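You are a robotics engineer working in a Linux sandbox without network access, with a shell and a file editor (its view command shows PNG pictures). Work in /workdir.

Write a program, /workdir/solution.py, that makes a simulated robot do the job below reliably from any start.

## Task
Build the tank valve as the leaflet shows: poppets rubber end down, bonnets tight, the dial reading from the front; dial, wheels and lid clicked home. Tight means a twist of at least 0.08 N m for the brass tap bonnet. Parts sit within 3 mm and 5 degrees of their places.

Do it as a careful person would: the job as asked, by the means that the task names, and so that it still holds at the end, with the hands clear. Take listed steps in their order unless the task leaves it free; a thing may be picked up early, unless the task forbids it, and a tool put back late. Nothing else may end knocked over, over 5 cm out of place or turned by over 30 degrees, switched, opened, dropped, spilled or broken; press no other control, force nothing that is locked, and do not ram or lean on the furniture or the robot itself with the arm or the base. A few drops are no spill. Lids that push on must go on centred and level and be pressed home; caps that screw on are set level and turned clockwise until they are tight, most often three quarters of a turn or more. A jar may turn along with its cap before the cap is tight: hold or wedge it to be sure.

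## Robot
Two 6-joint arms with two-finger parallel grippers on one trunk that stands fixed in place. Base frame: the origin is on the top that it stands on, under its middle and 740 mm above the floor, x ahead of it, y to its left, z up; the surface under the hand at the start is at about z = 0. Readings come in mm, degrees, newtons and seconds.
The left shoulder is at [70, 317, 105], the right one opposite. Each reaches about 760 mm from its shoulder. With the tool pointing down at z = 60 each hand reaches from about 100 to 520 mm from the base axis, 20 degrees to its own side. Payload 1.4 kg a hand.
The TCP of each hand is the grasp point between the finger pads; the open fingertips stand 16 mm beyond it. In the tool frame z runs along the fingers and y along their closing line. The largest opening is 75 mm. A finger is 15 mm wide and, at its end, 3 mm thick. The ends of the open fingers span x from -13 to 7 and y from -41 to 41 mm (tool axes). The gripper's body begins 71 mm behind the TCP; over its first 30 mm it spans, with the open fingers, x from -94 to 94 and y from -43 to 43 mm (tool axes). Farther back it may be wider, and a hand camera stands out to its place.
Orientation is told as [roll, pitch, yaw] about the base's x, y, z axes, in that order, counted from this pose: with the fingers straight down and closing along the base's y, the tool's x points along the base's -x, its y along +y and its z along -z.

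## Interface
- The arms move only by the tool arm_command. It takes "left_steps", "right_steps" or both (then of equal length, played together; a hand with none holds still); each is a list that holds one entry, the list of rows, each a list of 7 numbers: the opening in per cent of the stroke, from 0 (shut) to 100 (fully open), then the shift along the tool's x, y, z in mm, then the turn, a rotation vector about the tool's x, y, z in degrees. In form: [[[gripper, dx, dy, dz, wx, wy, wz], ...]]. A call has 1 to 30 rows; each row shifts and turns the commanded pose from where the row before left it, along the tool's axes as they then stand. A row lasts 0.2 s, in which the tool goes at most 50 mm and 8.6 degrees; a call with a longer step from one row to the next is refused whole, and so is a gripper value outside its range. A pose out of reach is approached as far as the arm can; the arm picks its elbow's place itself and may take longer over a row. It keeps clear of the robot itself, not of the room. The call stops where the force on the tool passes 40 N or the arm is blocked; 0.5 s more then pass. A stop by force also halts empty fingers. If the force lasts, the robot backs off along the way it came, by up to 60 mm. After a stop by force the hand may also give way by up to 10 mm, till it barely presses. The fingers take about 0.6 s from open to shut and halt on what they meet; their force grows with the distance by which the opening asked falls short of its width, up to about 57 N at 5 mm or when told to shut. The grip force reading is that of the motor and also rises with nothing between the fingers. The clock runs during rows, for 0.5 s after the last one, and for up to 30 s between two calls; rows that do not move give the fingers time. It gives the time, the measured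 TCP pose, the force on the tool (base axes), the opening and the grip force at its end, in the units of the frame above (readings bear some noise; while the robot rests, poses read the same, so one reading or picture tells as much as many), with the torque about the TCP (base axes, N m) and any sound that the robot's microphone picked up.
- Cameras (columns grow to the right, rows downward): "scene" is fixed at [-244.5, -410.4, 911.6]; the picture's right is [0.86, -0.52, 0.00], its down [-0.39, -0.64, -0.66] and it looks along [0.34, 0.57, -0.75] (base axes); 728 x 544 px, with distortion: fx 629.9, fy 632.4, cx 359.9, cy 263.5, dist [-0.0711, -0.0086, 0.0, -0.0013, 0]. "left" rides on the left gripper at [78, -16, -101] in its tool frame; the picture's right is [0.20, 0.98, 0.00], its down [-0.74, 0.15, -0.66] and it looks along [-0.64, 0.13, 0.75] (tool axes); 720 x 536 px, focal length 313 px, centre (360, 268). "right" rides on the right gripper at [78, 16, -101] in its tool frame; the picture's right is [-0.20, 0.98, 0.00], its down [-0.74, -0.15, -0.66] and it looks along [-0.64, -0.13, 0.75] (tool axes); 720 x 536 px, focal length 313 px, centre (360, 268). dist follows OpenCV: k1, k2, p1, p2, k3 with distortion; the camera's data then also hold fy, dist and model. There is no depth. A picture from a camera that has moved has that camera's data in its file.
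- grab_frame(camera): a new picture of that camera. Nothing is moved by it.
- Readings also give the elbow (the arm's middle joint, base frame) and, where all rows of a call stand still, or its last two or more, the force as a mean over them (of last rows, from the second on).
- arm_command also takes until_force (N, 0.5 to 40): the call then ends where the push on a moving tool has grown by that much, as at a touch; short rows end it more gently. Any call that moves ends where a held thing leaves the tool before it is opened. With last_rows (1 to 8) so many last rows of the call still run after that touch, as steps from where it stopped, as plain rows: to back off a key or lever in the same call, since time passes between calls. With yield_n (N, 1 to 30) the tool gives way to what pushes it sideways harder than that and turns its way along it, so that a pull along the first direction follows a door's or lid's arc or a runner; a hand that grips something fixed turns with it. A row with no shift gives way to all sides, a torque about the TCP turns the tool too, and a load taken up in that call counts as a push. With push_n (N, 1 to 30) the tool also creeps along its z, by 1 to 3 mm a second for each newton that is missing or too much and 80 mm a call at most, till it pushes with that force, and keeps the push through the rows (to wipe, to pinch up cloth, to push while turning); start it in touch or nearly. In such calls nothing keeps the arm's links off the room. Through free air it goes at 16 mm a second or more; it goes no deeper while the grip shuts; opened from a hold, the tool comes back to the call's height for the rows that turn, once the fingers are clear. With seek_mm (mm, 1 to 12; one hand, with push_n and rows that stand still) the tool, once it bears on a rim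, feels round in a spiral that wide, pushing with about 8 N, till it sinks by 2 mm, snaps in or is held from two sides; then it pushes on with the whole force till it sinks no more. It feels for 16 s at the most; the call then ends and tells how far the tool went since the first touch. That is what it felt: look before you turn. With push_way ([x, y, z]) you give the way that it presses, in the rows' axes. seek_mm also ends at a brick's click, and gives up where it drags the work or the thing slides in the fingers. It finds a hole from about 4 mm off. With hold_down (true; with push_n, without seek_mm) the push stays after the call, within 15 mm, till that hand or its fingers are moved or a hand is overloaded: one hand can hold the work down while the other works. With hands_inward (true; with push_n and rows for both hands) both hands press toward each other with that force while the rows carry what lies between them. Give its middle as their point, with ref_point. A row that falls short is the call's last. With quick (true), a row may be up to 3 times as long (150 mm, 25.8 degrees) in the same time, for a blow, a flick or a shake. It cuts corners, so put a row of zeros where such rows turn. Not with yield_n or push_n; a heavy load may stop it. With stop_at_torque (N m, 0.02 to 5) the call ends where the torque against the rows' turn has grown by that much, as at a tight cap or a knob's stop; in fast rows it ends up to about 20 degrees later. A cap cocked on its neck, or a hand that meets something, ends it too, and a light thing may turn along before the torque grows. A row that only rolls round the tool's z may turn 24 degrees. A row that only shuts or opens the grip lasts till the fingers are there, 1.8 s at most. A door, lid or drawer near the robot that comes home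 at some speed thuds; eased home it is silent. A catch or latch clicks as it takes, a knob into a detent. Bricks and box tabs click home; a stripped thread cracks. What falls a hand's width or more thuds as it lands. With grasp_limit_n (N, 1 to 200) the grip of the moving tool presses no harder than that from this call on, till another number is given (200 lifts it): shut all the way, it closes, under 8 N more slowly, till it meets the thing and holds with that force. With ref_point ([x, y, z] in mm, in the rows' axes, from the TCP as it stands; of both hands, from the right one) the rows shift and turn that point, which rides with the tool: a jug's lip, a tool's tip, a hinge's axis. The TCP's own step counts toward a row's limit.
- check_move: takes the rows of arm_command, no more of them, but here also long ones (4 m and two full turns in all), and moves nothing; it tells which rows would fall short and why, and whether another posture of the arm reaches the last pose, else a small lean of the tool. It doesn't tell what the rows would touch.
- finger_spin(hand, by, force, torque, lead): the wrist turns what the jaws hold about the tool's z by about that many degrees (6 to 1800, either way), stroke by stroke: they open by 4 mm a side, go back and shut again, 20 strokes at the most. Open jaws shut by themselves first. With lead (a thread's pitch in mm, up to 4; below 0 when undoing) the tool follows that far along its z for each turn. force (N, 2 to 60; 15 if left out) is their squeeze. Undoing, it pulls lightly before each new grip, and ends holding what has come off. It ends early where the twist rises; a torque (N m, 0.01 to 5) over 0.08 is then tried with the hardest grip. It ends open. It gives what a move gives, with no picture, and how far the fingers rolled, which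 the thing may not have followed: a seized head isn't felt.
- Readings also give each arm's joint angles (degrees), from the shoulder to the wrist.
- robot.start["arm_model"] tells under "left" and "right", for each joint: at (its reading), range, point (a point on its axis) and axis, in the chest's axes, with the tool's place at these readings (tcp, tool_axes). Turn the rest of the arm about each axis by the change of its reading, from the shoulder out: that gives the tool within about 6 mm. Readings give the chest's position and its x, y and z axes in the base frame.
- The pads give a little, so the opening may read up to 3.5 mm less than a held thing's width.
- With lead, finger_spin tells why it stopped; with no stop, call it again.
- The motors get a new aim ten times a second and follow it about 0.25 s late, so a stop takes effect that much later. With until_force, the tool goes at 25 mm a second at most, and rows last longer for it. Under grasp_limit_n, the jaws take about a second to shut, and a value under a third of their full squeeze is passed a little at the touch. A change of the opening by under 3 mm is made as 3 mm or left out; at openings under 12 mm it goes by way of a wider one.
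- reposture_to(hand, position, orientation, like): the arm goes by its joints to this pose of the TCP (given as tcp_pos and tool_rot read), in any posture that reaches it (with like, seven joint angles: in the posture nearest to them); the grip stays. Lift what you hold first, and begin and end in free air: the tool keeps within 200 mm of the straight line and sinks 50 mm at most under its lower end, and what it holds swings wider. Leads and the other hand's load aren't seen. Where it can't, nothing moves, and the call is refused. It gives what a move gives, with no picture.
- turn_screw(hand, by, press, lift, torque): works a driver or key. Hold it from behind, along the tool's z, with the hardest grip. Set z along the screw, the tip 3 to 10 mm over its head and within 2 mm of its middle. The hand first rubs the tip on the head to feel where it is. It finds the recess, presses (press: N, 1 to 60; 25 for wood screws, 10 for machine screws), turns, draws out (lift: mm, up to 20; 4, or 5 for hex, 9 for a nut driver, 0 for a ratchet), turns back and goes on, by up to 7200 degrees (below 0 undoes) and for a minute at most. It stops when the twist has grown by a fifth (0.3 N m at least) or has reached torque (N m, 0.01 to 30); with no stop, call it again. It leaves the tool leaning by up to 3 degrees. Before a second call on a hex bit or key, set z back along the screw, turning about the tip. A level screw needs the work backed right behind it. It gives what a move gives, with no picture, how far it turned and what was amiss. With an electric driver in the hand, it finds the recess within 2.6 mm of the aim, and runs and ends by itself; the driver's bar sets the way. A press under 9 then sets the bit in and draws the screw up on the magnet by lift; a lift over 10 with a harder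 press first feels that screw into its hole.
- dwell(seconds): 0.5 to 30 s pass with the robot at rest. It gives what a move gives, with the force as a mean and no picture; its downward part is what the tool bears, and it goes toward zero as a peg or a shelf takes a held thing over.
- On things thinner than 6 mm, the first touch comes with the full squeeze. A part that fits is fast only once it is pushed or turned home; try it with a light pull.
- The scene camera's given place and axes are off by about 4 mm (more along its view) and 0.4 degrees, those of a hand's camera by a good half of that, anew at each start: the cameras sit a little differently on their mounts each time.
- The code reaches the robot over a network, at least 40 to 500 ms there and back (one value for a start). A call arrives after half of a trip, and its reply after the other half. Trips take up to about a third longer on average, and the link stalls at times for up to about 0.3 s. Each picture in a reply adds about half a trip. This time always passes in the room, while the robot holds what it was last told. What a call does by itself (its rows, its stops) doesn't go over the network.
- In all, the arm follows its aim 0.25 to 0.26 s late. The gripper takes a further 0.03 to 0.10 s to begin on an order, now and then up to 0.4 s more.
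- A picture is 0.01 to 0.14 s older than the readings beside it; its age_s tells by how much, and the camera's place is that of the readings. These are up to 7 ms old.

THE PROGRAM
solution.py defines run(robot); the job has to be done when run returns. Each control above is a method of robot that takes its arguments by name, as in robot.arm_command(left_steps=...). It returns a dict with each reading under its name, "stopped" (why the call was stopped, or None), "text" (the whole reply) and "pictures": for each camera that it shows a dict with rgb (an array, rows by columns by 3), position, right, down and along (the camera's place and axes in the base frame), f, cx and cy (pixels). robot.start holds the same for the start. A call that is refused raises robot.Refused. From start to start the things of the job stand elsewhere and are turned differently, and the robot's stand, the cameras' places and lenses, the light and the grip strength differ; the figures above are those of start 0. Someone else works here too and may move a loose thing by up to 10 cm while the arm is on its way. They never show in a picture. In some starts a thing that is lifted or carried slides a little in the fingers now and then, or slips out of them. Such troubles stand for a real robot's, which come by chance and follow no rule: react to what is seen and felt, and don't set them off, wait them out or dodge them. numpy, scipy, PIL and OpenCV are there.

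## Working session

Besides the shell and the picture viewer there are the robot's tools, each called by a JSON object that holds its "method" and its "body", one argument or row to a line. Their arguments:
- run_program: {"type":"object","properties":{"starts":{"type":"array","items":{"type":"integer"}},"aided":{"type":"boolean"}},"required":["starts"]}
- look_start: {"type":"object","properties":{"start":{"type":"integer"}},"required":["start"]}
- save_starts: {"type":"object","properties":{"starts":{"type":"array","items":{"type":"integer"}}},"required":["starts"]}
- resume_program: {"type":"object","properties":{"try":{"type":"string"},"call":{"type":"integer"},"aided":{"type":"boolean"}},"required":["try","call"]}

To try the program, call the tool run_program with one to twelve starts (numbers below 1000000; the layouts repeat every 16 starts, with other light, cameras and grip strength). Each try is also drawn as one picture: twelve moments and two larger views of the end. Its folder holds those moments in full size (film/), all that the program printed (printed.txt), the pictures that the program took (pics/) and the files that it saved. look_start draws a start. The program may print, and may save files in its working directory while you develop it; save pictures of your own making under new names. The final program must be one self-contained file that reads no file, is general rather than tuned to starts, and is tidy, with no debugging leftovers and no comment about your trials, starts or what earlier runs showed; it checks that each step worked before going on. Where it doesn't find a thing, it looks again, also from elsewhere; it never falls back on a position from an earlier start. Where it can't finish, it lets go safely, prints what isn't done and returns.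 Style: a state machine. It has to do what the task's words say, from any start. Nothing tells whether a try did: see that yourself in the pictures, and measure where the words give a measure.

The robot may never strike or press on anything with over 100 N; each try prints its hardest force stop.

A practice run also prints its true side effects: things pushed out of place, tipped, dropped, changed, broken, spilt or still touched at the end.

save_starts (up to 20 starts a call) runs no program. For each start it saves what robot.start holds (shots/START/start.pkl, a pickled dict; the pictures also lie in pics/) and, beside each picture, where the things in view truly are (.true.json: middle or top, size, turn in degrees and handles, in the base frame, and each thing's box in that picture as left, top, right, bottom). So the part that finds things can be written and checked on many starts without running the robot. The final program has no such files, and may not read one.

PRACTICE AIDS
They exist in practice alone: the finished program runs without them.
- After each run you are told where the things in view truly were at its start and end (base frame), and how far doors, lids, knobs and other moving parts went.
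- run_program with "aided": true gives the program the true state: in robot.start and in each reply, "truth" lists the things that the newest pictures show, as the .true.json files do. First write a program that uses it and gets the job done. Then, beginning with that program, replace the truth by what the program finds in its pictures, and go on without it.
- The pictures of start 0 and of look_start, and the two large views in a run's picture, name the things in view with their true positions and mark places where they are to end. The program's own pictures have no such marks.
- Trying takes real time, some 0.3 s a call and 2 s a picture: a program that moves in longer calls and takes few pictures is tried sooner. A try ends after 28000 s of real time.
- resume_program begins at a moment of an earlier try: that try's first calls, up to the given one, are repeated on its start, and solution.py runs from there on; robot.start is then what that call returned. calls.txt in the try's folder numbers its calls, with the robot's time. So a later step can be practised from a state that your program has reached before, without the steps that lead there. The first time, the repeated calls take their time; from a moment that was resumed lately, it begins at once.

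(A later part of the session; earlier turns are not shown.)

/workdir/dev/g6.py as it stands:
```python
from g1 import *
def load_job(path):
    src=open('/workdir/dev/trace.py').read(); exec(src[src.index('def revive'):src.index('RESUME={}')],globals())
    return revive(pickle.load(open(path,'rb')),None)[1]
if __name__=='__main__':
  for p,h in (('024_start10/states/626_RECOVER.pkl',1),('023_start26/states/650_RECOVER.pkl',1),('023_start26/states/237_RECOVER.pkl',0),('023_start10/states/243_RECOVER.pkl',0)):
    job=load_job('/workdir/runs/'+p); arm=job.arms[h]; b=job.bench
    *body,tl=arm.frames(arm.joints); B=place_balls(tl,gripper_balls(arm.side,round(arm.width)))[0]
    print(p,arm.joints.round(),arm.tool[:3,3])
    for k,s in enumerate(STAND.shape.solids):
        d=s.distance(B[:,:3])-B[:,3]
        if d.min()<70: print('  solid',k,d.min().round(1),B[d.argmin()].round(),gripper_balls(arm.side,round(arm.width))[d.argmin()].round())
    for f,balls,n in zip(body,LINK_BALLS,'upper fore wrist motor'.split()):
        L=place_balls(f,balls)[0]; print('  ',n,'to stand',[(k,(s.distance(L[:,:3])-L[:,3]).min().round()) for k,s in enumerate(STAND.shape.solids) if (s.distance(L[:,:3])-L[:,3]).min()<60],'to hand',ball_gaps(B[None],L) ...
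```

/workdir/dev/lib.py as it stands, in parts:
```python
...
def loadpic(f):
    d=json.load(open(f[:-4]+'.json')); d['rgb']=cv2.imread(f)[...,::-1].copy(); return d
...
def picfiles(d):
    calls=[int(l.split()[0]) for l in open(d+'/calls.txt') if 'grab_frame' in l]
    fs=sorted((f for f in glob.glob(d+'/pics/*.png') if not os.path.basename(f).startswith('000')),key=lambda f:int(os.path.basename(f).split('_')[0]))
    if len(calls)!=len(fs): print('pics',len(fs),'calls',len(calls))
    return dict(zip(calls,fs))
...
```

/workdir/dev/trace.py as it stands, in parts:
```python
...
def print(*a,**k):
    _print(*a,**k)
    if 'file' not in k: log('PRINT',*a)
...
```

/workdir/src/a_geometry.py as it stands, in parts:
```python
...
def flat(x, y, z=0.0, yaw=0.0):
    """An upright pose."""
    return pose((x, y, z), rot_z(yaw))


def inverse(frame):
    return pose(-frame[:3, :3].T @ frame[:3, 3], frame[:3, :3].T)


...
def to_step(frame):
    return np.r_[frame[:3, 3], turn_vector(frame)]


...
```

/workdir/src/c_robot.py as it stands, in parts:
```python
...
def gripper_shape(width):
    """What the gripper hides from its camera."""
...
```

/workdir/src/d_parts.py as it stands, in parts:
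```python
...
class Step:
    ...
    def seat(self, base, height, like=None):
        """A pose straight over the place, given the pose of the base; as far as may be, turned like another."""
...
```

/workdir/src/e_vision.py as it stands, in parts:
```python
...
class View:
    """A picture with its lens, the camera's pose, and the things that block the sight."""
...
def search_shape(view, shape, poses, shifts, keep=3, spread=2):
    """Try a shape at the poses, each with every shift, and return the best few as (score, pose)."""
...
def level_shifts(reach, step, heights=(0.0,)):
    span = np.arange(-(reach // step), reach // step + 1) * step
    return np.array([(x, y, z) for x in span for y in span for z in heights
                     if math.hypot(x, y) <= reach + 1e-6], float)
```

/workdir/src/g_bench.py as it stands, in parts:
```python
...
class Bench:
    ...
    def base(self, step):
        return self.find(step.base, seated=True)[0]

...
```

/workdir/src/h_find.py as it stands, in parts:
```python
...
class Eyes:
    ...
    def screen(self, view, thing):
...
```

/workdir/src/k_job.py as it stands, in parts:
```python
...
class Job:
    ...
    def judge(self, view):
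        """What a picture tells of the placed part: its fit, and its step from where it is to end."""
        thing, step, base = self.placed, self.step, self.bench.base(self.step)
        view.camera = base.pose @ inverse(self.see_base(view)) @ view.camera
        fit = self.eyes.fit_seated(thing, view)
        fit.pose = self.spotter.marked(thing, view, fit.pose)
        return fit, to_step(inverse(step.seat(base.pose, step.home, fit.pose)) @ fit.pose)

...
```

```bash
cd /workdir; cat src/b_shapes.py | sed -n 1,125p; cat dev/pv.py dev/show.py | head -60
```

```text
# --------------------------------------------------------------------------------------
# Shapes: convex solids, and the edges of them that a camera sees.
# --------------------------------------------------------------------------------------

def ring(radius, z, x=0.0, y=0.0, corners=32, phase=0.0):
    angles = np.radians(phase) + np.arange(corners) * 2 * np.pi / corners
    return np.c_[x + radius * np.cos(angles), y + radius * np.sin(angles), np.full(corners, z)]


def circle(radius, z, x=0.0, y=0.0):
    return ring(radius, z, x, y, corners=96)


def fluted(radius, z, depth, phase=0.0):
    """The outline of a knob with twelve points."""
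    inward = depth * np.abs(np.sin(np.arange(72) * np.pi / 6))
    return ring(1.0, 0.0, corners=72, phase=phase) * (radius - inward)[:, None] + UP * z


def rectangle(x0, x1, y0, y1, z):
    return np.array([(x0, y0, z), (x1, y0, z), (x1, y1, z), (x0, y1, z)], float)


def square(half, z):
    return rectangle(-half, half, -half, half, z)


def closed(loop):
    return np.vstack([loop, loop[:1]])


class Solid:
    """The convex body between two rings of points; smooth ones are round.

    drawn names the edges that show in pictures. paint is given where it is not the part's main one.
    """

    def __init__(self, low, high, smooth=False, drawn="low high sides", paint=None):
        self.low, self.high, self.smooth, self.drawn, self.paint = low, high, smooth, drawn, paint
        self.corners = np.vstack([low, high])
        self.outward = np.cross(np.roll(low, -1, 0) - np.roll(low, 1, 0), high - low)
        faces = ConvexHull(self.corners).equations
        self.faces = faces[np.unique(faces.round(3) + 0.0, axis=0, return_index=True)[1]]

    def moved(self, frame):
        return Solid(carry(frame, self.low), carry(frame, self.high), self.smooth, self.drawn, self.paint)

    def lines(self):
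        """The edges that are the same from every side."""
        found = []
        for name, loop in (("low", self.low), ("high", self.high)):
            if name in self.drawn:
                found.append(closed(loop))
        if "sides" in self.drawn and not self.smooth:
            found += [np.array(pair) for pair in zip(self.low, self.high)]
        return found

    def contours(self, eye):
        """The two lines along which a round side turns away from the eye."""
        if not self.smooth or "sides" not in self.drawn:
            return []
        facing = np.sum(self.outward * (eye - self.low), axis=1)
        found = []
        for i in np.flatnonzero(facing * np.roll(facing, -1) < 0):
            j = (i + 1) % len(facing)
            share = facing[i] / (facing[i] - facing[j])
            found.append(np.array([loop[i] + share * (loop[j] - loop[i])
                                   for loop in (self.low, self.high)]))
        return found

    def crossing(self, points, eye, grow):
        """At what share of the way from each point to the eye it leaves this solid; 0 if it misses it."""
        sides = self.faces[:, :3] @ eye + self.faces[:, 3] - grow
        faces = (self.faces - (0, 0, 0, grow)) / (np.abs(sides[:, None]) + 1e-9)
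        heights = faces[:, :3] @ points.T + faces[:, 3:]
        enter, leave = heights[sides <= 0].max(axis=0, initial=0), -heights[sides > 0].max(axis=0, initial=-1e9)
        return np.where(enter < leave, leave / (1 + np.abs(leave)), 0)

    def distance(self, points):
        """A lower bound of the points' distances; below zero inside."""
        return (self.faces[:, :3] @ points.T + self.faces[:, 3:]).max(axis=0)


def bar(radius, z0, z1, x=0.0, y=0.0, top=None, **looks):
    corners = 72 if radius > 30 else 40
    return Solid(ring(radius, z0, x, y, corners), ring(top or radius, z1, x, y, corners), True, **looks)


def box(x0, x1, y0, y1, z0, z1, drawn="low high sides", paint=None):
    return Solid(rectangle(x0, x1, y0, y1, z0), rectangle(x0, x1, y0, y1, z1), False, drawn, paint)


def dots_along(lines, gap):
    """Points about a gap apart on the polylines, and the lines' directions there."""
    points, directions = [np.zeros((0, 3))], [np.zeros((0, 3))]
    for line in lines:
        legs = np.diff(line, axis=0)
        ends = np.r_[0, np.cumsum(np.linalg.norm(legs, axis=1))]
        count = max(1, round(ends[-1] / gap))
        at = (np.arange(count) + 0.5) * ends[-1] / count
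        leg = np.clip(np.searchsorted(ends, at) - 1, 0, len(legs) - 1)
        directions.append(unit(legs[leg]))
        points.append(line[leg] + directions[-1] * (at - ends[leg])[:, None])
    return np.vstack(points), np.vstack(directions)


class Shape:
    """Solids, with further lines on their faces (bores, chamfers, rims)."""

    def __init__(self, solids, lines=()):
        self.solids = list(solids)
        self.lines = list(lines) + [line for solid in self.solids for line in solid.lines()]
        self.corners = np.vstack([solid.corners for solid in self.solids])
        self.size = np.ptp(self.corners, axis=0)
        self.middle = self.corners.min(axis=0) + self.size / 2
        self.radius = float(np.linalg.norm(self.corners - self.middle, axis=1).max())

    def hides(self, points, eye, grow=-0.15):
        """Which points have the shape between them and the eye."""
        sights, middle = unit(points - eye), self.middle - eye
        passing = np.linalg.norm(middle - sights * np.maximum(sights @ middle, 0)[:, None], axis=1)
        left = passing < self.radius + 2 * max(grow, 0)
        hidden = np.zeros(len(points), bool)
        for solid in self.solids:
            if solid.paint != "clear" and left.any():
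"""pv.py run_dir x y z [rmm] : crops of all logged views round a point"""
from lib import *
d=sys.argv[1]; p=np.array([float(a) for a in sys.argv[2:5]]); r=float(sys.argv[5]) if len(sys.argv)>5 else 35
lo,hi=[int(a) for a in os.environ.get('C','0-9999').split('-')]
P=picfiles(d); seen=set(); ims=[];labs=[]
for x in pickle.load(open(d+'/fits.pkl','rb'))['fits']:
    if x['call'] in seen or x['call'] not in P or not lo<=x['call']<=hi: continue
    seen.add(x['call']); v=View(loadpic(P[x['call']])); v.camera=x['camera']
    if x['h']!='scene': v.hand=[(gripper_shape(round(x['width'])),inverse(x['mount']),1.5)]
    if not v.shows(carry(inverse(v.camera),p[None]))[0]: continue
    dist=norm(v.camera[:3,3]-p)
    if dist>float(os.environ.get('D',480)): continue
    ims.append(cropat(v,p,r,size=int(os.environ.get('SZ',180)),g=.8)); labs.append(f"{x['call']} {x['h'][0]} d{dist:.0f} u{doubt_from(v.camera[:3,3],p):.1f}")
n=int(os.environ.get('N',24)); montage(ims[:n],1440//int(os.environ.get('SZ',180)),os.environ.get('O','v/a.png'),labs[:n]); print(len(ims))
"""show.py run_dir [calls or a-b ...] : overlay the logged fits on the pictures"""
from lib import *
d=sys.argv[1]; F=pickle.load(open(d+'/fits.pkl','rb'))['fits']
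want=set(); size=int(os.environ.get('SZ',370)); R=os.environ.get('R')
for a in sys.argv[2:]:
    a=a.split('-'); want|=set(range(int(a[0]),int(a[-1])+1))
K={k.name:k for k in list(KINDS.values())+[VALVE]}; ims=[];labs=[]
for c,f in picfiles(d).items():
    if c not in want: continue
    v=View(loadpic(f)); fs=[x for x in F if x["call"]==c and x["kind"]]
    if fs: v.hand=[(gripper_shape(round(fs[0]['width'])),inverse(fs[0]['mount']),1.5)]
    items=[(K[x['kind']].shape,inverse(x['camera'])@x['pose'],(0,255,255) if x['tag']=='base' else (255,255,0)) for x in fs if not(os.environ.get('NOBASE') and x['tag']=='base')]
    main=[x for x in fs if x['tag']!='base']
    if main:
        p=carry(inverse(main[0]['camera'])@main[0]['pose'],K[main[0]['kind']].shape.middle); u=v.pixels(p); r=(float(R) if R else K[main[0]['kind']].shape.radius*1.1+22)*313/norm(p)
    else: u=np.array([360,200.]); r=float(R)*2 if R else 130
    crop=np.r_[np.clip(u-r,0,(700,516)),np.clip(u+r,20,(720,536))].astype(int)
    if os.environ.get('RAW'): items=[]
    ims.append(overlay(v,items,crop,size=size,gamma=.7)[::-1,::-1]); labs.append(f'{c} '+' '.join(f"{x['tag']} {x['q']:.2f}" for x in fs))
montage(ims,min(len(ims),1500//size),'v/a.png',labs)
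```

```bash
cd /workdir; SZ=500 R=135 OMP_NUM_THREADS=1 python3 dev/show.py runs/032_start199 530 533 538 541 549 578
```

```text
(no output)
```

View /workdir/v/a.png

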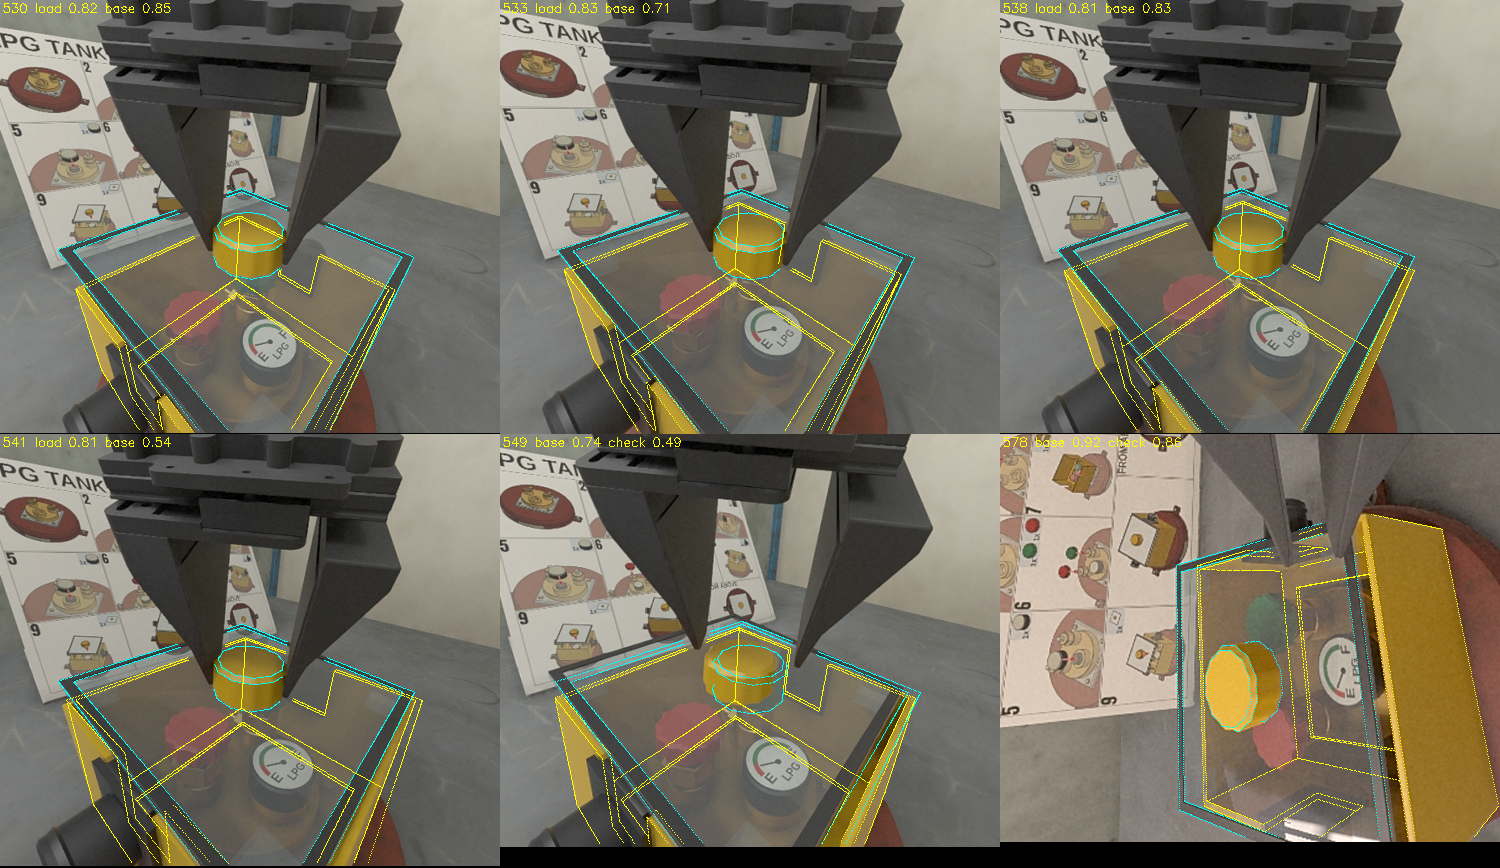

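```bash
cd /workdir; sed -n 30,80p dev/lib.py; cat > dev/ck1.py <<'E'
"""old against new seated fit on the first picture of every CHECK state"""
from g6 import *
def lateral(self, thing, view):
    kind, leeway = thing.kind, (0.7, 0.7, 3, 2, 2, 4)
    turns = [thing.pose @ flat(0, 0, 0, yaw) for yaw in (range(0, kind.period, 6) if 0 < kind.period < 90 else [0])]
    self.screen(view, thing); best=(-1,None)
    for _, start in search_shape(view, kind.shape, turns, level_shifts(9,1.5,(0,2,4,6)), keep=2):
        fit = self.fit(thing, [view], start, (2,2,3,3,3,4))
        best = max(best, (fit.quality, fit), key=lambda each: each[0])
    return best[1]
def one(f):
    d=f.split('/states')[0]; c=int(f.split('/')[-1][:3]); job=load_job(f); P=picfiles(d)
    if c+1 not in P: return
    arm=job.arm; v=View(loadpic(P[c+1])); v.camera,v.joints=arm.camera,arm.joints; v.hand=[(gripper_shape(round(arm.width)), inverse(arm.mount), 1.5)]
    fit,off=job.judge(v); t=time.time(); f2=lateral(job.eyes,job.placed,v); t=time.time()-t
    step=job.step; base=job.bench.base(step)
    o2=to_step(inverse(step.seat(base.pose, step.home, f2.pose)) @ f2.pose) if f2 else np.zeros(6)
    return d.split('/')[-1],c,step.kind.name,job.fast,fit.quality,off,f2.quality if f2 else 0,o2,t
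if __name__=='__main__':
    F=sorted(sum([glob.glob('/workdir/runs/%s_start*/states/*_CHECK.pkl'%r) for r in sys.argv[1:]],[]))
    with Pool(2) as p: R=[r for r in p.map(one,F) if r]
    pickle.dump(R,open('/workdir/dev/ck1.pkl','wb')); print(len(R),'time',np.mean([r[-1] for r in R]))
    for r in R:
        if r[6]>r[4]+0.04 or r[4]<0.6: print(*r[:4],'old %.2f'%r[4],r[5].round(1),'new %.2f'%r[6],r[7].round(1))
E
cd dev; time OMP_NUM_THREADS=1 python3 ck1.py 029 031 032
```

```text
    cv2.imwrite(out,M)
def truth(st):
    T={}
    for f in glob.glob(f'/workdir/shots/{st}/pics/*.true.json'):
        for t in json.load(open(f))['things']: T[t['name'],tuple(t['centre'])]=t
    return list(T.values())
def mkview(d):
    v=View(dict(rgb=d['rgb'],f=313,cx=360,cy=268,right=[1,0,0],down=[0,1,0],along=[0,0,1],position=[0,0,0]))
    v.camera=d['camera']; v.joints=d['joints']; v.hand=[(gripper_shape(round(d['width'])),inverse(d['mount']),1.5)]; v.tag=d['tag']; v.h=d['h']
    return v
def cropat(v,p,rmm,size=260,g=0.7):
    c=v.project(np.array([p],float))[0]; r=rmm*313/norm(v.camera[:3,3]-p)
    M=np.array([[-2*r/size,0,c[0]+r],[0,-2*r/size,c[1]+r]])
    im=cv2.warpAffine(v.rgb[...,::-1],M,(size,size),flags=cv2.INTER_CUBIC|cv2.WARP_INVERSE_MAP)
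    return (255*(im/255.)**g).astype(np.uint8)
class FakeRobot:
    def __init__(s,st): s.start=pickle.load(open(f'/workdir/shots/{st}/start.pkl','rb'))
def recal(path,st,log=False):
    """redo the calibration of a data.pkl; returns data with new cameras"""
    D=pickle.load(open(path,'rb')); r=FakeRobot(st%16); arms=[Arm(r,'left'),Arm(r,'right')]; valve=Thing(VALVE,D['valve']); cal=Calibration(arms,valve)
    for a in arms: a.sightings=list(D['cal'][a.name][1]); a.tcp_seen=D['cal'][a.name][2]
    t=time.time(); cal.errors=least_squares(cal.misses,cal.errors,loss='soft_l1',f_scale=2,x_scale=cal.SPREAD,ftol=1e-3).x; m=cal.misses(cal.errors)
    if log: print('cal %.2fs'%(time.time()-t),'cost',(m**2).sum().round(),len(m)-len(cal.errors),cal.errors.round(2))
    for d in D['views']:
        a=arms[d['h']=='right']; d['camera']=a.frames(d['joints'])[-1][0]@a.mount; d['mount']=a.mount
    D['valve']=valve.pose; D['arms']=arms
    return D
KINDS={'tap poppet':POPPET,'brass tap bonnet':BONNET,'gauge magnet rotor':ROTOR,'level dial':DIAL,'red hand wheel':RED_WHEEL,'green hand wheel':GREEN_WHEEL,'yellow valve housing':HOUSING,'vent hose stub':STUB,'clear housing lid':LID,'small drilled block':BLOCK,'tank valve leaflet':LEAFLET}
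def thing_of(t):
    k=KINDS[t['name']]; base=flat(*t['centre'][:2],t['foot_top_z'][0],t['yaw']+{DIAL:90,HOUSING:90,LEAFLET:90}.get(k,0))
    if t['tilt']>45: base=base@k.rests[1]
    return Thing(k,base,k is LEAFLET)
def picfiles(d):
    calls=[int(l.split()[0]) for l in open(d+'/calls.txt') if 'grab_frame' in l]
    fs=sorted((f for f in glob.glob(d+'/pics/*.png') if not os.path.basename(f).startswith('000')),key=lambda f:int(os.path.basename(f).split('_')[0]))
    if len(calls)!=len(fs): print('pics',len(fs),'calls',len(calls))
    return dict(zip(calls,fs))
def logged_view(d,call):
    x=[x for x in pickle.load(open(d+'/fits.pkl','rb'))['fits'] if x['call']==call][0]
    v=View(loadpic(picfiles(d)[call])); v.camera=x['camera']; v.hand=[(gripper_shape(round(x['width'])),inverse(x['mount']),1.5)]
    return v
class NoBench: things=[]
518 time 0.041868660901043867
029_start169 380 red wheel True old 0.53 [ 0.   0.4  1.  -2.9  3.7  0.1] new 0.55 [-0.1  1.4  3.  -3.3  4.   0.1]
029_start170 462 bonnet True old 0.75 [ 0.   0.8  0.7 -0.9 -0.1 -0. ] new 0.80 [ 0.5  5.   2.6  1.8 -0.3  0. ]
029_start173 480 green wheel True old 0.58 [-1.7 -0.5  4.   2.4 -4.4  0.1] new 0.62 [-4.3 -1.4  8.  -0.4 -1.7 -0. ]
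029_start174 504 red wheel True old 0.51 [ 0.1  0.2  0.8  4.7 -2.1  0.1] new 0.51 [-2.6 -5.   7.5 -1.8 -3.2 -0. ]
029_start176 172 bonnet False old 0.68 [ 0.5 -0.2  5.  -1.2 -1.  -0. ] new 0.73 [ 1.9 -1.3  6.9 -3.6 -3.6 -0.1]
029_start176 498 hose stub False old 0.78 [ 0.6 -1.1  0.9 -0.3  0.6  0.9] new 0.83 [ 1.4 -1.9  1.4 -1.  -0.6  0.7]
031_start181 439 housing False old 0.72 [-0.2  0.6  0.1  1.  -0.3 -0.4] new 0.85 [-1.1  1.2 -1.2 -0.2 -0.   0.1]
031_start185 202 bonnet True old 0.73 [ 0.3  0.2 -0.1 -0.1 -1.3 -0. ] new 0.77 [ 2.4  2.4  2.5  2.1 -2.8  0.1]
031_start185 236 bonnet False old 0.71 [-0.4 -0.3  5.8 -1.5  1.2  0. ] new 0.78 [-0.4 -1.8  5.  -5.5  1.   0. ]
031_start186 476 bonnet True old 0.79 [ 0.6 -0.5  0.3 -0.6 -0.5 -0. ] new 0.85 [ 3.5  1.6  1.8  1.  -1.6  0. ]
031_start186 499 rotor False old 0.79 [-0.  -0.1  0.  -0.   0.2  0. ] new 0.84 [ 1.  -0.5  2.  -0.8 -1.1 -0. ]
031_start189 433 green wheel True old 0.57 [-1.2 -0.5  3.2  1.4 -4.1  0. ] new 0.59 [-3.3 -0.9  6.6  1.  -1.6  0. ]
031_start189 462 green wheel False old 0.59 [-1.2 -0.3  3.8 -0.7 -3.5 -0. ] new 0.60 [-0.7 -0.3  3.5 -0.7 -6.4 -0. ]
031_start189 477 green wheel False old 0.59 [-0.9 -0.1  4.3 -1.6 -5.5 -0.1] new 0.62 [-0.8 -0.2  4.1 -1.1 -4.2 -0. ]
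031_start189 595 lid True old 0.55 [ 1.2 -0.6  0.4 -0.1 -0.3 -0.9] new 0.87 [-2.5 -0.5  0.5 -0.2 -0.1 -0.9]
032_start190 112 poppet False old 0.85 [-0.   0.2  0.2 -0.3 -0.1 -0. ] new 0.89 [ 0.3  3.1  4.   1.8 -0.1  0. ]
032_start190 361 red wheel True old 0.54 [-0.1 -0.2  1.4 -6.1  1.4  0.1] new 0.73 [-0.   0.1  0.3  0.7  0.2 -0. ]
032_start193 522 lid True old 0.62 [ 0.2  0.5 -2.3 -1.1 -0.3 -0.7] new 0.80 [-0.9  0.7 -1.1  0.2 -0.5 -0.6]
032_start194 116 poppet False old 0.72 [-0.1  0.1  0.1 -0.1 -0.5 -0. ] new 0.79 [-4.7  1.1  5.2  0.4  1.6 -0. ]
032_start197 454 green wheel True old 0.59 [ 0.2  0.   0.8  1.6  4.3 -0.1] new 0.61 [ 0.1 -0.1  1.4  1.2  5.6 -0.1]
032_start199 118 poppet False old 0.61 [-0.1  0.  -0.8 -0.1 -0.4 -0. ] new 0.67 [-1.3 -0.6  4.8 -0.4  0.6  0. ]
032_start199 548 lid False old 0.49 [-0.3 -0.3  2.2 -0.6  0.3 -1.5] new 0.65 [-6.7  0.4  3.1  0.6  0.9 -0.7]
032_start199 563 lid False old 0.54 [-2.2  0.6  3.3 -1.1  2.5 -0.5] new 0.66 [-6.8  0.9  1.6  0.5  0.4 -0.9]
032_start199 574 lid False old 0.68 [-2.4  0.6  2.9 -0.8  3.5 -0.4] new 0.84 [-7.2  0.5  3.5 -0.1  3.3 -0.3]
032_start199 593 lid False old 0.54 [-1.1  1.  -0.   1.1 -0.8 -1.2] new 0.82 [-6.9  0.3  3.4 -0.1  3.3 -0.3]
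032_start199 603 lid False old 0.55 [-2.   1.8 -4.7  1.9 -0.4 -1.3] new 0.65 [-6.2  0.7  1.2  1.   0.4 -1.1]
032_start201 231 bonnet False old 0.67 [ 0.2  0.2  4.8  0.6 -0.9  0. ] new 0.72 [ 0.9 -1.3  4.1 -3.6 -2.9 -0.1]
real	0m59.983s
user	1m51.994s
sys	0m5.031s
```

```bash
cd /workdir; ls; wc -l src/*.py; ls bak | tail -5; cat src/k_job.py
```

```text
__pycache__
bak
dev
log.txt
pics
runs
shots
solution.py
src
start0
v
   152 src/a_geometry.py
   155 src/b_shapes.py
   137 src/c_robot.py
   267 src/d_parts.py
   184 src/e_vision.py
   255 src/f_arm.py
   243 src/g_bench.py
   156 src/h_find.py
   295 src/h_spot.py
   232 src/i_plan.py
    62 src/j_search.py
   470 src/k_job.py
  2608 total
src_029
src_030pre
src_031
src_032
src_0646
# --------------------------------------------------------------------------------------
# The job, as a state machine. Each state is a method that returns the next state.
# --------------------------------------------------------------------------------------

State = enum.Enum("State", "FIND_VALVE CALIBRATE SURVEY PLAN APPROACH GRASP CARRY SET_DOWN INSERT "
                           "RELEASE CHECK SCREW PRESS ALIGN RECOVER FINISH END")

TIGHT, PITCH = 0.2, 1.25    # N m that a bonnet is turned to, and mm that it sinks in a turn
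MOST_TURNS = 6
HOVER = 3.0                 # a part is lined up this far over what it goes into
MOST_SETBACKS, MOST_MOVES, MOST_LOOKS = 24, 40, 48      # for one step
MOST_TOUCHES = 4            # tries at making a placed part fast and true


class Job:
    def __init__(self, robot):
        self.robot = robot
        self.arms = [Arm(robot, "left"), Arm(robot, "right")]
        self.bench = Bench(self.arms)
        self.eyes, self.planner = Eyes(self.bench), Planner(self.bench)
        self.spotter = Spotter(self.bench, self.eyes)
        self.calibration = self.search = None
        self.first_views = []               # those of the valve that the arms were calibrated by
        self.steps = list(LEAFLET_STEPS)    # those that are still to be done
        self.arm = self.arms[0]             # the one that is at work
        self.move = None                    # the one that is under way
        self.placed = None                  # a part that is on the valve, but not yet checked
        self.fast = False                   # whether that part has clicked, or is tight
        self.setbacks = self.moves = self.looks = self.touches = 0

    def run(self):
        state = State.FIND_VALVE
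        while state is not State.END:
            try:
                state = getattr(self, state.name.lower())()
            except (Setback, self.robot.Refused, ValueError) as trouble:    # ValueError: an unsolvable pose or fit
                print("Setback:", trouble)
                self.setbacks += 1
                state = (State.RECOVER if self.setbacks <= MOST_SETBACKS + 3 else
                         State.FINISH if self.setbacks <= MOST_SETBACKS + 6 else State.END)
        print("Not done: " + ", ".join(step.title for step in self.steps) if self.steps else "The valve is built.")

    @property
    def step(self):
        return self.steps[0]

    def park(self, arm):
        if np.abs(arm.joints - PARKED).max() > 8:
            self.bench.travel(arm, PARKED)

    def go(self, arm, joints):
        """Move an arm, with the other one out of the way."""
        for other in self.arms:
            if other is not arm:
                self.park(other)
        self.arm = arm
        self.bench.travel(arm, np.ravel(joints))

    def look_from_elsewhere(self, arm, point, tried, room=20):
        """A picture of a point, from joint angles unlike those tried so far."""
        options = np.zeros((0, 6))
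        for distances in ((180, 290), (290, 400), (400, 560)):
            if len(options) < 25:
                options = np.vstack([options, self.bench.vantages(arm, point, distances, room=room, alone=True)])
        if not len(options):
            raise Setback(f"the {arm.name} hand cannot get a view of that place")
        tried.append(max(options, key=lambda option: min([route_length(option, [old]) for old in tried], default=0)
                         - 0.25 * route_length(arm.joints, [option])))
        arm.opening = 15
        self.go(arm, tried[-1])
        return arm.look()

    def overview(self):
        return View(self.robot.grab_frame(camera="scene")["pictures"]["scene"])

    # Getting to know the bench --------------------------------------------------------

    def find_valve(self):
        views = [View(self.robot.start["pictures"]["scene"])]
        for arm in self.arms:
            if arm.opening == STROKE:
                arm.find_fingers()
            arm.opening = 15
            self.bench.travel(arm, PARKED + (35 * (self.setbacks % 3), 0, 0, 0, 0, 0))
        views.append(self.overview())
        fit = max(map(find_valve, views), key=lambda fit: fit.quality)
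        if fit.quality < 0.5:
            fit = max((find_valve(arm.look(), (20, 20, 20, 5, 5, 8)) for arm in self.arms), key=lambda fit: fit.quality)
        if fit.quality < 0.5:
            raise Setback("the valve is not to be seen")
        valve = self.bench.valve = Thing(VALVE, flat(*fit.pose[:2, 3], 0, yaw_of(fit.pose)), True)
        fit = max((find_leaflet(view, valve.pose) for view in views), key=lambda fit: fit.quality)
        self.bench.things += [valve, Thing(LEAFLET, flat(*fit.pose[:2, 3], 0, yaw_of(fit.pose)), True)]
        self.calibration = Calibration(self.arms, valve)
        return State.CALIBRATE

    def calibrate(self):
        valve = self.bench.valve
        for arm in self.arms:
            tried = [joints for joints, *_ in arm.sightings]
            while len(arm.sightings) < 7:
                if len(tried) > len(arm.sightings) + 4:
                    raise Setback(f"the {arm.name} hand's camera does not see the valve")
                view = self.look_from_elsewhere(arm, carry(valve.pose, (0, 0, 55)), tried,
                                                45 if len(arm.sightings) < 3 else 20)
                fit = see_valve(view, valve.pose)
                if fit.quality > 0.58:
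                    self.calibration.add(arm, view, fit)
                    self.first_views.append((arm, view))
                view.maps.clear()
        self.search = Search(self.bench, valve.middle, [(480, 1.0)])
        for arm, view in self.first_views:
            view.camera = arm.frames(view.joints)[-1][0] @ arm.mount
        self.first_views.sort(key=lambda each: each[1].camera[2, 3])
        while self.first_views:
            self.take_in(self.first_views.pop()[1])
        self.take_in(self.overview())
        return State.SURVEY

    def take_in(self, view):
        """Learn what a picture tells of the loose things."""
        for thing in self.spotter.review(view):
            self.miss(thing)
        self.search.looked(view, self.spotter.discover(view))

    def miss(self, thing, fallen=False):
        """Begin a search for a thing that is not where it was."""
        if thing in self.bench.things:
            self.bench.things.remove(thing)
        if fallen:
            self.spotter.upset.add(thing.kind)
            self.spotter.fallen.add(thing.kind)
        self.search = Search(self.bench, thing.middle, [(130, 1.0), (260, 0.2), (600, 0.04)],
                             thing.kind in self.spotter.fallen)
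        self.looks = 0

    def survey(self):
        missing = set(self.bench.missing()) - {BLOCK}
        if self.placed or not missing or self.looks >= MOST_LOOKS / 3 and self.bench.find(self.step.kind):
            return State.PLAN
        if self.looks >= MOST_LOOKS:
            print(f"The {self.step.title} is nowhere to be seen.")
            return State.FINISH
        self.looks += 1
        if self.looks == 8:
            self.spotter.upset |= missing
        if self.looks == MOST_LOOKS // 2:
            self.spotter.fallen |= missing
            self.search = Search(self.bench, self.bench.valve.middle, [(130, 2.0), (600, 1.0)], True)
        arm, joints = self.search.next_look()
        arm.opening = 15
        self.go(arm, joints)
        if self.looks % 4 == 0:
            self.take_in(self.overview())
        self.take_in(arm.look())
        return State.SURVEY

    # Fetching a part ------------------------------------------------------------------

    def plan(self):
        self.moves += 1
        if self.moves > MOST_MOVES:
            return State.FINISH
        if self.placed:
            return State.CHECK
        early = self.step.kind is HOUSING and self.moves < MOST_MOVES / 3
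        self.move = (early and self.planner.rescue(self.step, self.steps[1:])
                     or self.planner.plan(self.step, self.bench.find(self.step.kind)))
        if self.move is None:
            for thing in self.bench.find(self.step.kind):
                self.miss(thing)
            raise Setback(f"no arm can bring the {self.step.title} to its place")
        return State.APPROACH

    def hover(self):
        """Bring the open fingers over the thing that is to be taken."""
        arm, move = self.move.arm, self.move
        arm.opening = self.planner.opening(move)
        self.go(arm, arm.joints_for(withdrawn(move.thing.pose @ move.grip.tool, LIFT)))

    def approach(self):
        arm, thing, grip, start = self.move.arm, self.move.thing, self.move.grip, self.move.start
        thing.pose = start
        self.hover()
        poor_sight = arm.camera[2, 3] < 2 * thing.middle[2] + 15 or self.planner.misgivings(arm, start @ grip.tool) > 20
        view = self.look_from_elsewhere(arm, thing.middle, []) if poor_sight else arm.look()
        there = self.spotter.confirm(thing, view)
        gone = self.spotter.review(view, skip=thing) + [thing] * (not there)
        change = to_step(inverse(start @ grip.spot) @ thing.pose @ grip.spot)
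        if not gone and norm(change[:3]) < 8 and norm(change[3:]) < 7:
            if poor_sight:
                self.hover()
            return State.GRASP
        self.planner.failed.append((arm, start @ grip.tool))
        self.move, thing.pose = None, first_of(at_rest(thing.kind, thing.pose), thing.pose)
        for each in gone:
            self.miss(each)
        if gone:
            self.take_in(view)
        return State.SURVEY

    def grasp(self):
        arm, thing, grip = self.arm, self.move.thing, self.move.grip
        tool = thing.pose @ grip.tool
        arm.glide(withdrawn(tool, 25))
        if not arm.glide(tool, 5, until_force=12):
            arm.settle(tool, (0, 0, FINGERTIP), 1.2, 3)
        if arm.short_of(tool) > 4:
            raise Setback(f"the fingers did not get down to the {thing.kind.name}")
        held = inverse(arm.tool) @ thing.pose
        arm.set_fingers(0, grasp_limit_n=thing.kind.squeeze)
        if not grip.width - 4.5 < arm.width < grip.width + 3.5 or arm.width < 0.7:
            self.spotter.misgrips += [thing.middle] * (arm.width < 0.7)
            self.spotter.upset.add(thing.kind)
            raise Setback(f"the fingers did not close on the {thing.kind.name}")
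        held = shifted(held, (0, -(held @ grip.spot)[1, 3], 0))
        arm.load = Load(thing, grip, held, held, arm.width)
        arm.rise(LIFT, 10)
        self.see_load(arm.look(), aside=1.0)
        self.check_hold()
        arm.load.taken = arm.load.pose
        return State.CARRY

    def see_load(self, view, aside=0.3):
        """See how the held part sits in the fingers."""
        load, fit = self.arm.load, self.eyes.fit_load(self.arm, view, aside)
        if fit.quality > POOR_FIT:
            load.thing.pose = faced(load.thing.kind, view, fit.pose)
            load.pose = inverse(self.arm.tool) @ load.thing.pose

    def check_hold(self):
        """A part that has slid much on its way to the valve has to be taken anew."""
        shift, tilt = self.arm.load.slide
        if self.move.final and (shift > 4.5 or tilt > 12):
            raise Setback(f"the {self.move.thing.kind.name} has slid in the fingers")

    def carry(self):
        arm, move = self.arm, self.move
        if move.final:
            self.go(arm, arm.joints_for(raised(move.goal, self.step.lift) @ inverse(arm.load.pose)))
            return State.INSERT
        self.go(arm, arm.joints_for(withdrawn(self.planner.landing(move), LIFT)))
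        return State.SET_DOWN

    def let_go(self, lift):
        arm, load = self.arm, self.arm.load
        arm.load = self.move = None
        arm.relax()
        load.thing.pose = arm.tool @ load.pose
        arm.set_fingers(load.grip.width + LET_GO)
        arm.rise(lift)

    def set_down(self):
        arm, thing = self.arm, self.move.thing
        self.see_load(arm.look())
        tool = self.planner.landing(self.move)
        arm.glide(raised(tool, 10), 5, until_force=12)
        arm.settle(raised(tool, 7), (0, 0, FINGERTIP), 2.0, 1)
        for force in (5, 9):
            arm.glide(raised(tool, -5), 2, until_force=force)
            if arm.tool[2, 3] < tool[2, 3] + 2:
                break
        if arm.tool[2, 3] > tool[2, 3] + 7:
            raise Setback(f"the {thing.kind.name} does not get down to the bench there")
        self.spotter.upset.add(thing.kind)
        self.let_go(LIFT)
        thing.pose = first_of(at_rest(thing.kind, thing.pose), thing.pose)
        return State.SURVEY

    # Putting it in --------------------------------------------------------------------

    def see_base(self, view):
        base = self.bench.base(self.step)
        return self.eyes.fit(base, [view], base.pose, slack_about(pose((0, 0, 70)), (2, 2, 2, 0.4, 0.4, 0.6))).pose

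    def sight_seat(self):
        """Look at the held part and at its base. Returns the part's pose at height zero over its place."""
        view = self.arm.look()
        self.see_load(view)
        return self.step.seat(self.see_base(view), 0, self.move.goal)

    def insert(self):
        def tool_at(level):
            return seat @ pose(UP * level) @ inverse(load.pose)

        def height():
            return (inverse(seat) @ arm.tool @ load.pose)[2, 3]

        arm, step, load = self.arm, self.step, self.arm.load
        seat, arm.clicked = self.sight_seat(), False
        self.check_hold()
        entered = max(step.mouth - 3, step.release + 1)
        for level in np.arange(step.clear, step.mouth + HOVER + 10, -25):
            arm.settle(tool_at(level), load.pose[:3, 3], 2.5, 1)
        for attempt in range(5):
            arm.glide(tool_at(step.mouth + HOVER), 5, until_force=10)
            seat = self.sight_seat()
            self.check_hold()
            if attempt > 1:     # sight alone has not led to the hole: aim a little aside
                asides = ring(0.3 * attempt, 0, corners=3, phase=yaw_of(inverse(seat) @ arm.tool))
                seat = seat @ pose(asides[attempt % 3])
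            arm.settle(tool_at(step.mouth + HOVER - 1), load.pose[:3, 3], 0.5)
            arm.glide(tool_at(entered - 2), 2, until_force=7)
            seat = self.sight_seat()
            if height() > entered and arm.tool[2, 2] < -0.77:   # a hand that leans more slides off as it feels round
                arm.seek(5)
                seat = self.sight_seat()
            for force in (7, 10, 14):
                if step.release + 2 < height() < entered:
                    arm.glide(tool_at(step.release - force / 2.5), 2, until_force=force)
                    arm.relax()
            if step.press and height() < entered:
                arm.press(step.press)
            if not arm.clicked and height() > step.release + 1:
                seat = self.sight_seat()
            if arm.clicked and step.press or height() < step.release + step.slack:
                return State.RELEASE
            arm.glide(raised(arm.tool, step.mouth + HOVER + 10 - height()), 4)
            seat = self.sight_seat()
        raise Setback(f"the {step.title} does not go in")

    def release(self):
        step, thing, like = self.step, self.move.thing, self.move.goal
        self.placed, self.touches, thing.seated = thing, 0, True
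        try:
            self.let_go(step.lift)
        finally:
            self.fast = bool(step.press) and self.arm.clicked
            thing.pose = step.seat(self.bench.base(step).pose, step.release if step.kind is BONNET else step.home, like)
        return State.CHECK

    # Making it fast -------------------------------------------------------------------

    def reach_placed(self, grips, play, sweeps=(0,)):
        """Bring a hand over the placed part. Returns the part's axis as it is seen from there."""
        thing, step, base = self.placed, self.step, self.bench.base(self.step)
        seat = step.seat(base.pose, (step.release + step.home) / 2, thing.pose)
        self.touches += 1
        self.move = move = self.planner.handle(thing, seat, grips, play, sweeps)
        if move is None:
            raise Setback(f"no hand gets at the {step.title}")
        move.arm.opening = move.grip.width + play
        self.go(move.arm, move.arm.joints_for(raised(seat @ move.grip.tool, HAND_LIFT)))
        return self.see_base(move.arm.look()) @ inverse(base.pose) @ seat

    def take_placed(self, tool, squeeze):
        """Bring the open fingers to a pose round the placed part, and close them."""
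        arm, width = self.arm, self.move.grip.width
        if arm.short_of(tool) > 4:
            arm.glide(tool, 5, until_force=12)
        if arm.short_of(tool) < 8:
            arm.settle(tool, (0, 0, FINGERTIP), 1.0, 3)
        if arm.short_of(tool) > 4:
            raise Setback(f"the fingers met something beside the {self.step.title}")
        arm.set_fingers(0, grasp_limit_n=squeeze)
        if abs(arm.width - width) > 4.5:
            raise Setback(f"the fingers did not close on the {self.step.title}")

    def leave_placed(self):
        self.arm.rise(HAND_LIFT)
        self.move = None
        return State.CHECK

    def screw(self):
        axis = self.reach_placed([grip for grip in BONNET.grips if grip.width < 23], 12, (-140, -80))
        arm, move = self.arm, self.move
        first, stroke = axis @ move.grip.tool, 20 + yaw_of(inverse(move.start) @ move.goal)
        for _ in range(round(MOST_TURNS * 360 / abs(stroke))):
            self.take_placed(first, 20)
            if arm.swing(axis, stroke, PITCH, TIGHT / 2):
                arm.set_fingers(0, grasp_limit_n=BONNET.squeeze)
                self.fast = arm.swing(axis, -20, PITCH, TIGHT, 2.0)
            arm.set_fingers(move.grip.width + 12)
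            if self.fast:
                break
            arm.swing(axis, yaw_of(first @ inverse(arm.tool)))
        return self.leave_placed()

    def press(self):
        top = self.placed.kind.shape.size[2]
        axis = self.reach_placed(pinches((0, 0, top), 0, range(0, 360, 30), (0,)), 0)
        arm, tool = self.arm, axis @ self.move.grip.tool
        arm.clicked = False
        arm.settle(raised(tool, 6), (0, 0, FINGERTIP), 1.0)
        arm.glide(raised(tool, -4), 2, until_force=7)
        arm.press(self.step.press + 3)
        self.fast = self.fast or arm.clicked
        return self.leave_placed()

    def align(self):
        error = yaw_of(inverse(self.bench.valve.pose) @ self.placed.pose)
        axis = self.reach_placed([grip for grip in DIAL.grips if grip.cost < 3], 10, (-error,))
        self.take_placed(axis @ self.move.grip.tool, DIAL.squeeze)
        self.arm.swing(axis, -error, 0, 0.4, 2.0)
        self.arm.set_fingers(self.move.grip.width + 10)
        return self.leave_placed()

    def judge(self, view):
        """What a picture tells of the placed part: its fit, and its step from where it is to end."""
        thing, step, base = self.placed, self.step, self.bench.base(self.step)
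        view.camera = base.pose @ inverse(self.see_base(view)) @ view.camera
        fit = self.eyes.fit_seated(thing, view)
        fit.pose = self.spotter.marked(thing, view, fit.pose)
        return fit, to_step(inverse(step.seat(base.pose, step.home, fit.pose)) @ fit.pose)

    def check(self):
        thing, step, tried, fits = self.placed, self.step, [self.arm.joints], []
        for attempt in range(3):
            view = self.look_from_elsewhere(self.arm, thing.middle, tried) if attempt else self.arm.look()
            fit, off = self.judge(view)
            fits.append(fit)
            tilt = angle_between(fit.pose[:3, 2], UP)
            highest = 2 if self.fast and not attempt else 8     # a single picture is a poor judge of height
            if fit.quality < POOR_FIT or norm(off[:2]) > 2.5 or tilt > 4.5 or off[2] > highest:
                continue
            loose = (step.press or step.kind is BONNET) and (off[2] > 2 or not self.fast)
            if self.touches < MOST_TOUCHES and (loose or step.kind is DIAL and abs(off[5]) > 2):
                thing.pose = fit.pose
                return State.ALIGN if not loose else State.PRESS if step.press else State.SCREW
            if off[2] < (1 if loose else 2.5) and abs(off[5]) < 5:
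                if loose:
                    print(f"The {step.title} is in its place, but was not felt to get fast.")
                thing.pose, self.placed = fit.pose, None
                self.steps.pop(0)
                self.setbacks = self.moves = 0
                self.planner.failed.clear()
                return State.SURVEY if self.steps else State.FINISH
        fit = max(fits, key=lambda fit: fit.quality)
        thing.pose, thing.seated, self.placed = fit.pose, False, None
        self.spotter.upset.add(thing.kind)
        if fit.quality < GOOD_FIT:
            self.miss(thing, fallen=True)
        raise Setback(f"the {step.title} does not sit right")

    # Getting out of trouble -----------------------------------------------------------

    def recover(self):
        arm, move = self.arm, self.move
        if arm.load and arm.slipped:
            move.thing.pose = arm.tool @ arm.load.pose
            if move.final and apart(move.thing.pose, move.goal) < 5 and move.thing.pose[2, 3] < self.step.mouth + 5:
                return State.RELEASE
            arm.load = None
            self.miss(move.thing, fallen=True)
        elif move:
            self.planner.failed.append((move.arm, (move.goal if arm.load else move.start) @ move.grip.tool))
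        if arm.load:
            self.move = self.planner.put_down(move)
            if move.final and apart(arm.tool @ arm.load.pose, move.goal) < 20:
                arm.rise(self.step.clear - (arm.tool @ arm.load.pose)[2, 3])
            return State.CARRY
        self.move = None
        if move and self.bench.room(arm, arm.joints, arm.width)[0][0] < 10:
            arm.set_fingers(max(arm.opening, arm.width + LET_GO, move.grip.width + LET_GO))
            arm.rise(30)
        if self.setbacks >= MOST_SETBACKS or not self.steps:
            return State.FINISH
        return State.SURVEY if self.search else State.CALIBRATE if self.calibration else State.FIND_VALVE

    def finish(self):
        if self.arm.load:
            self.arm.lower()
            self.let_go(LIFT)
        for arm in sorted(self.arms, key=lambda arm: arm.tool[2, 3]):
            self.park(arm)
        return State.END


def run(robot):
    Job(robot).run()
```

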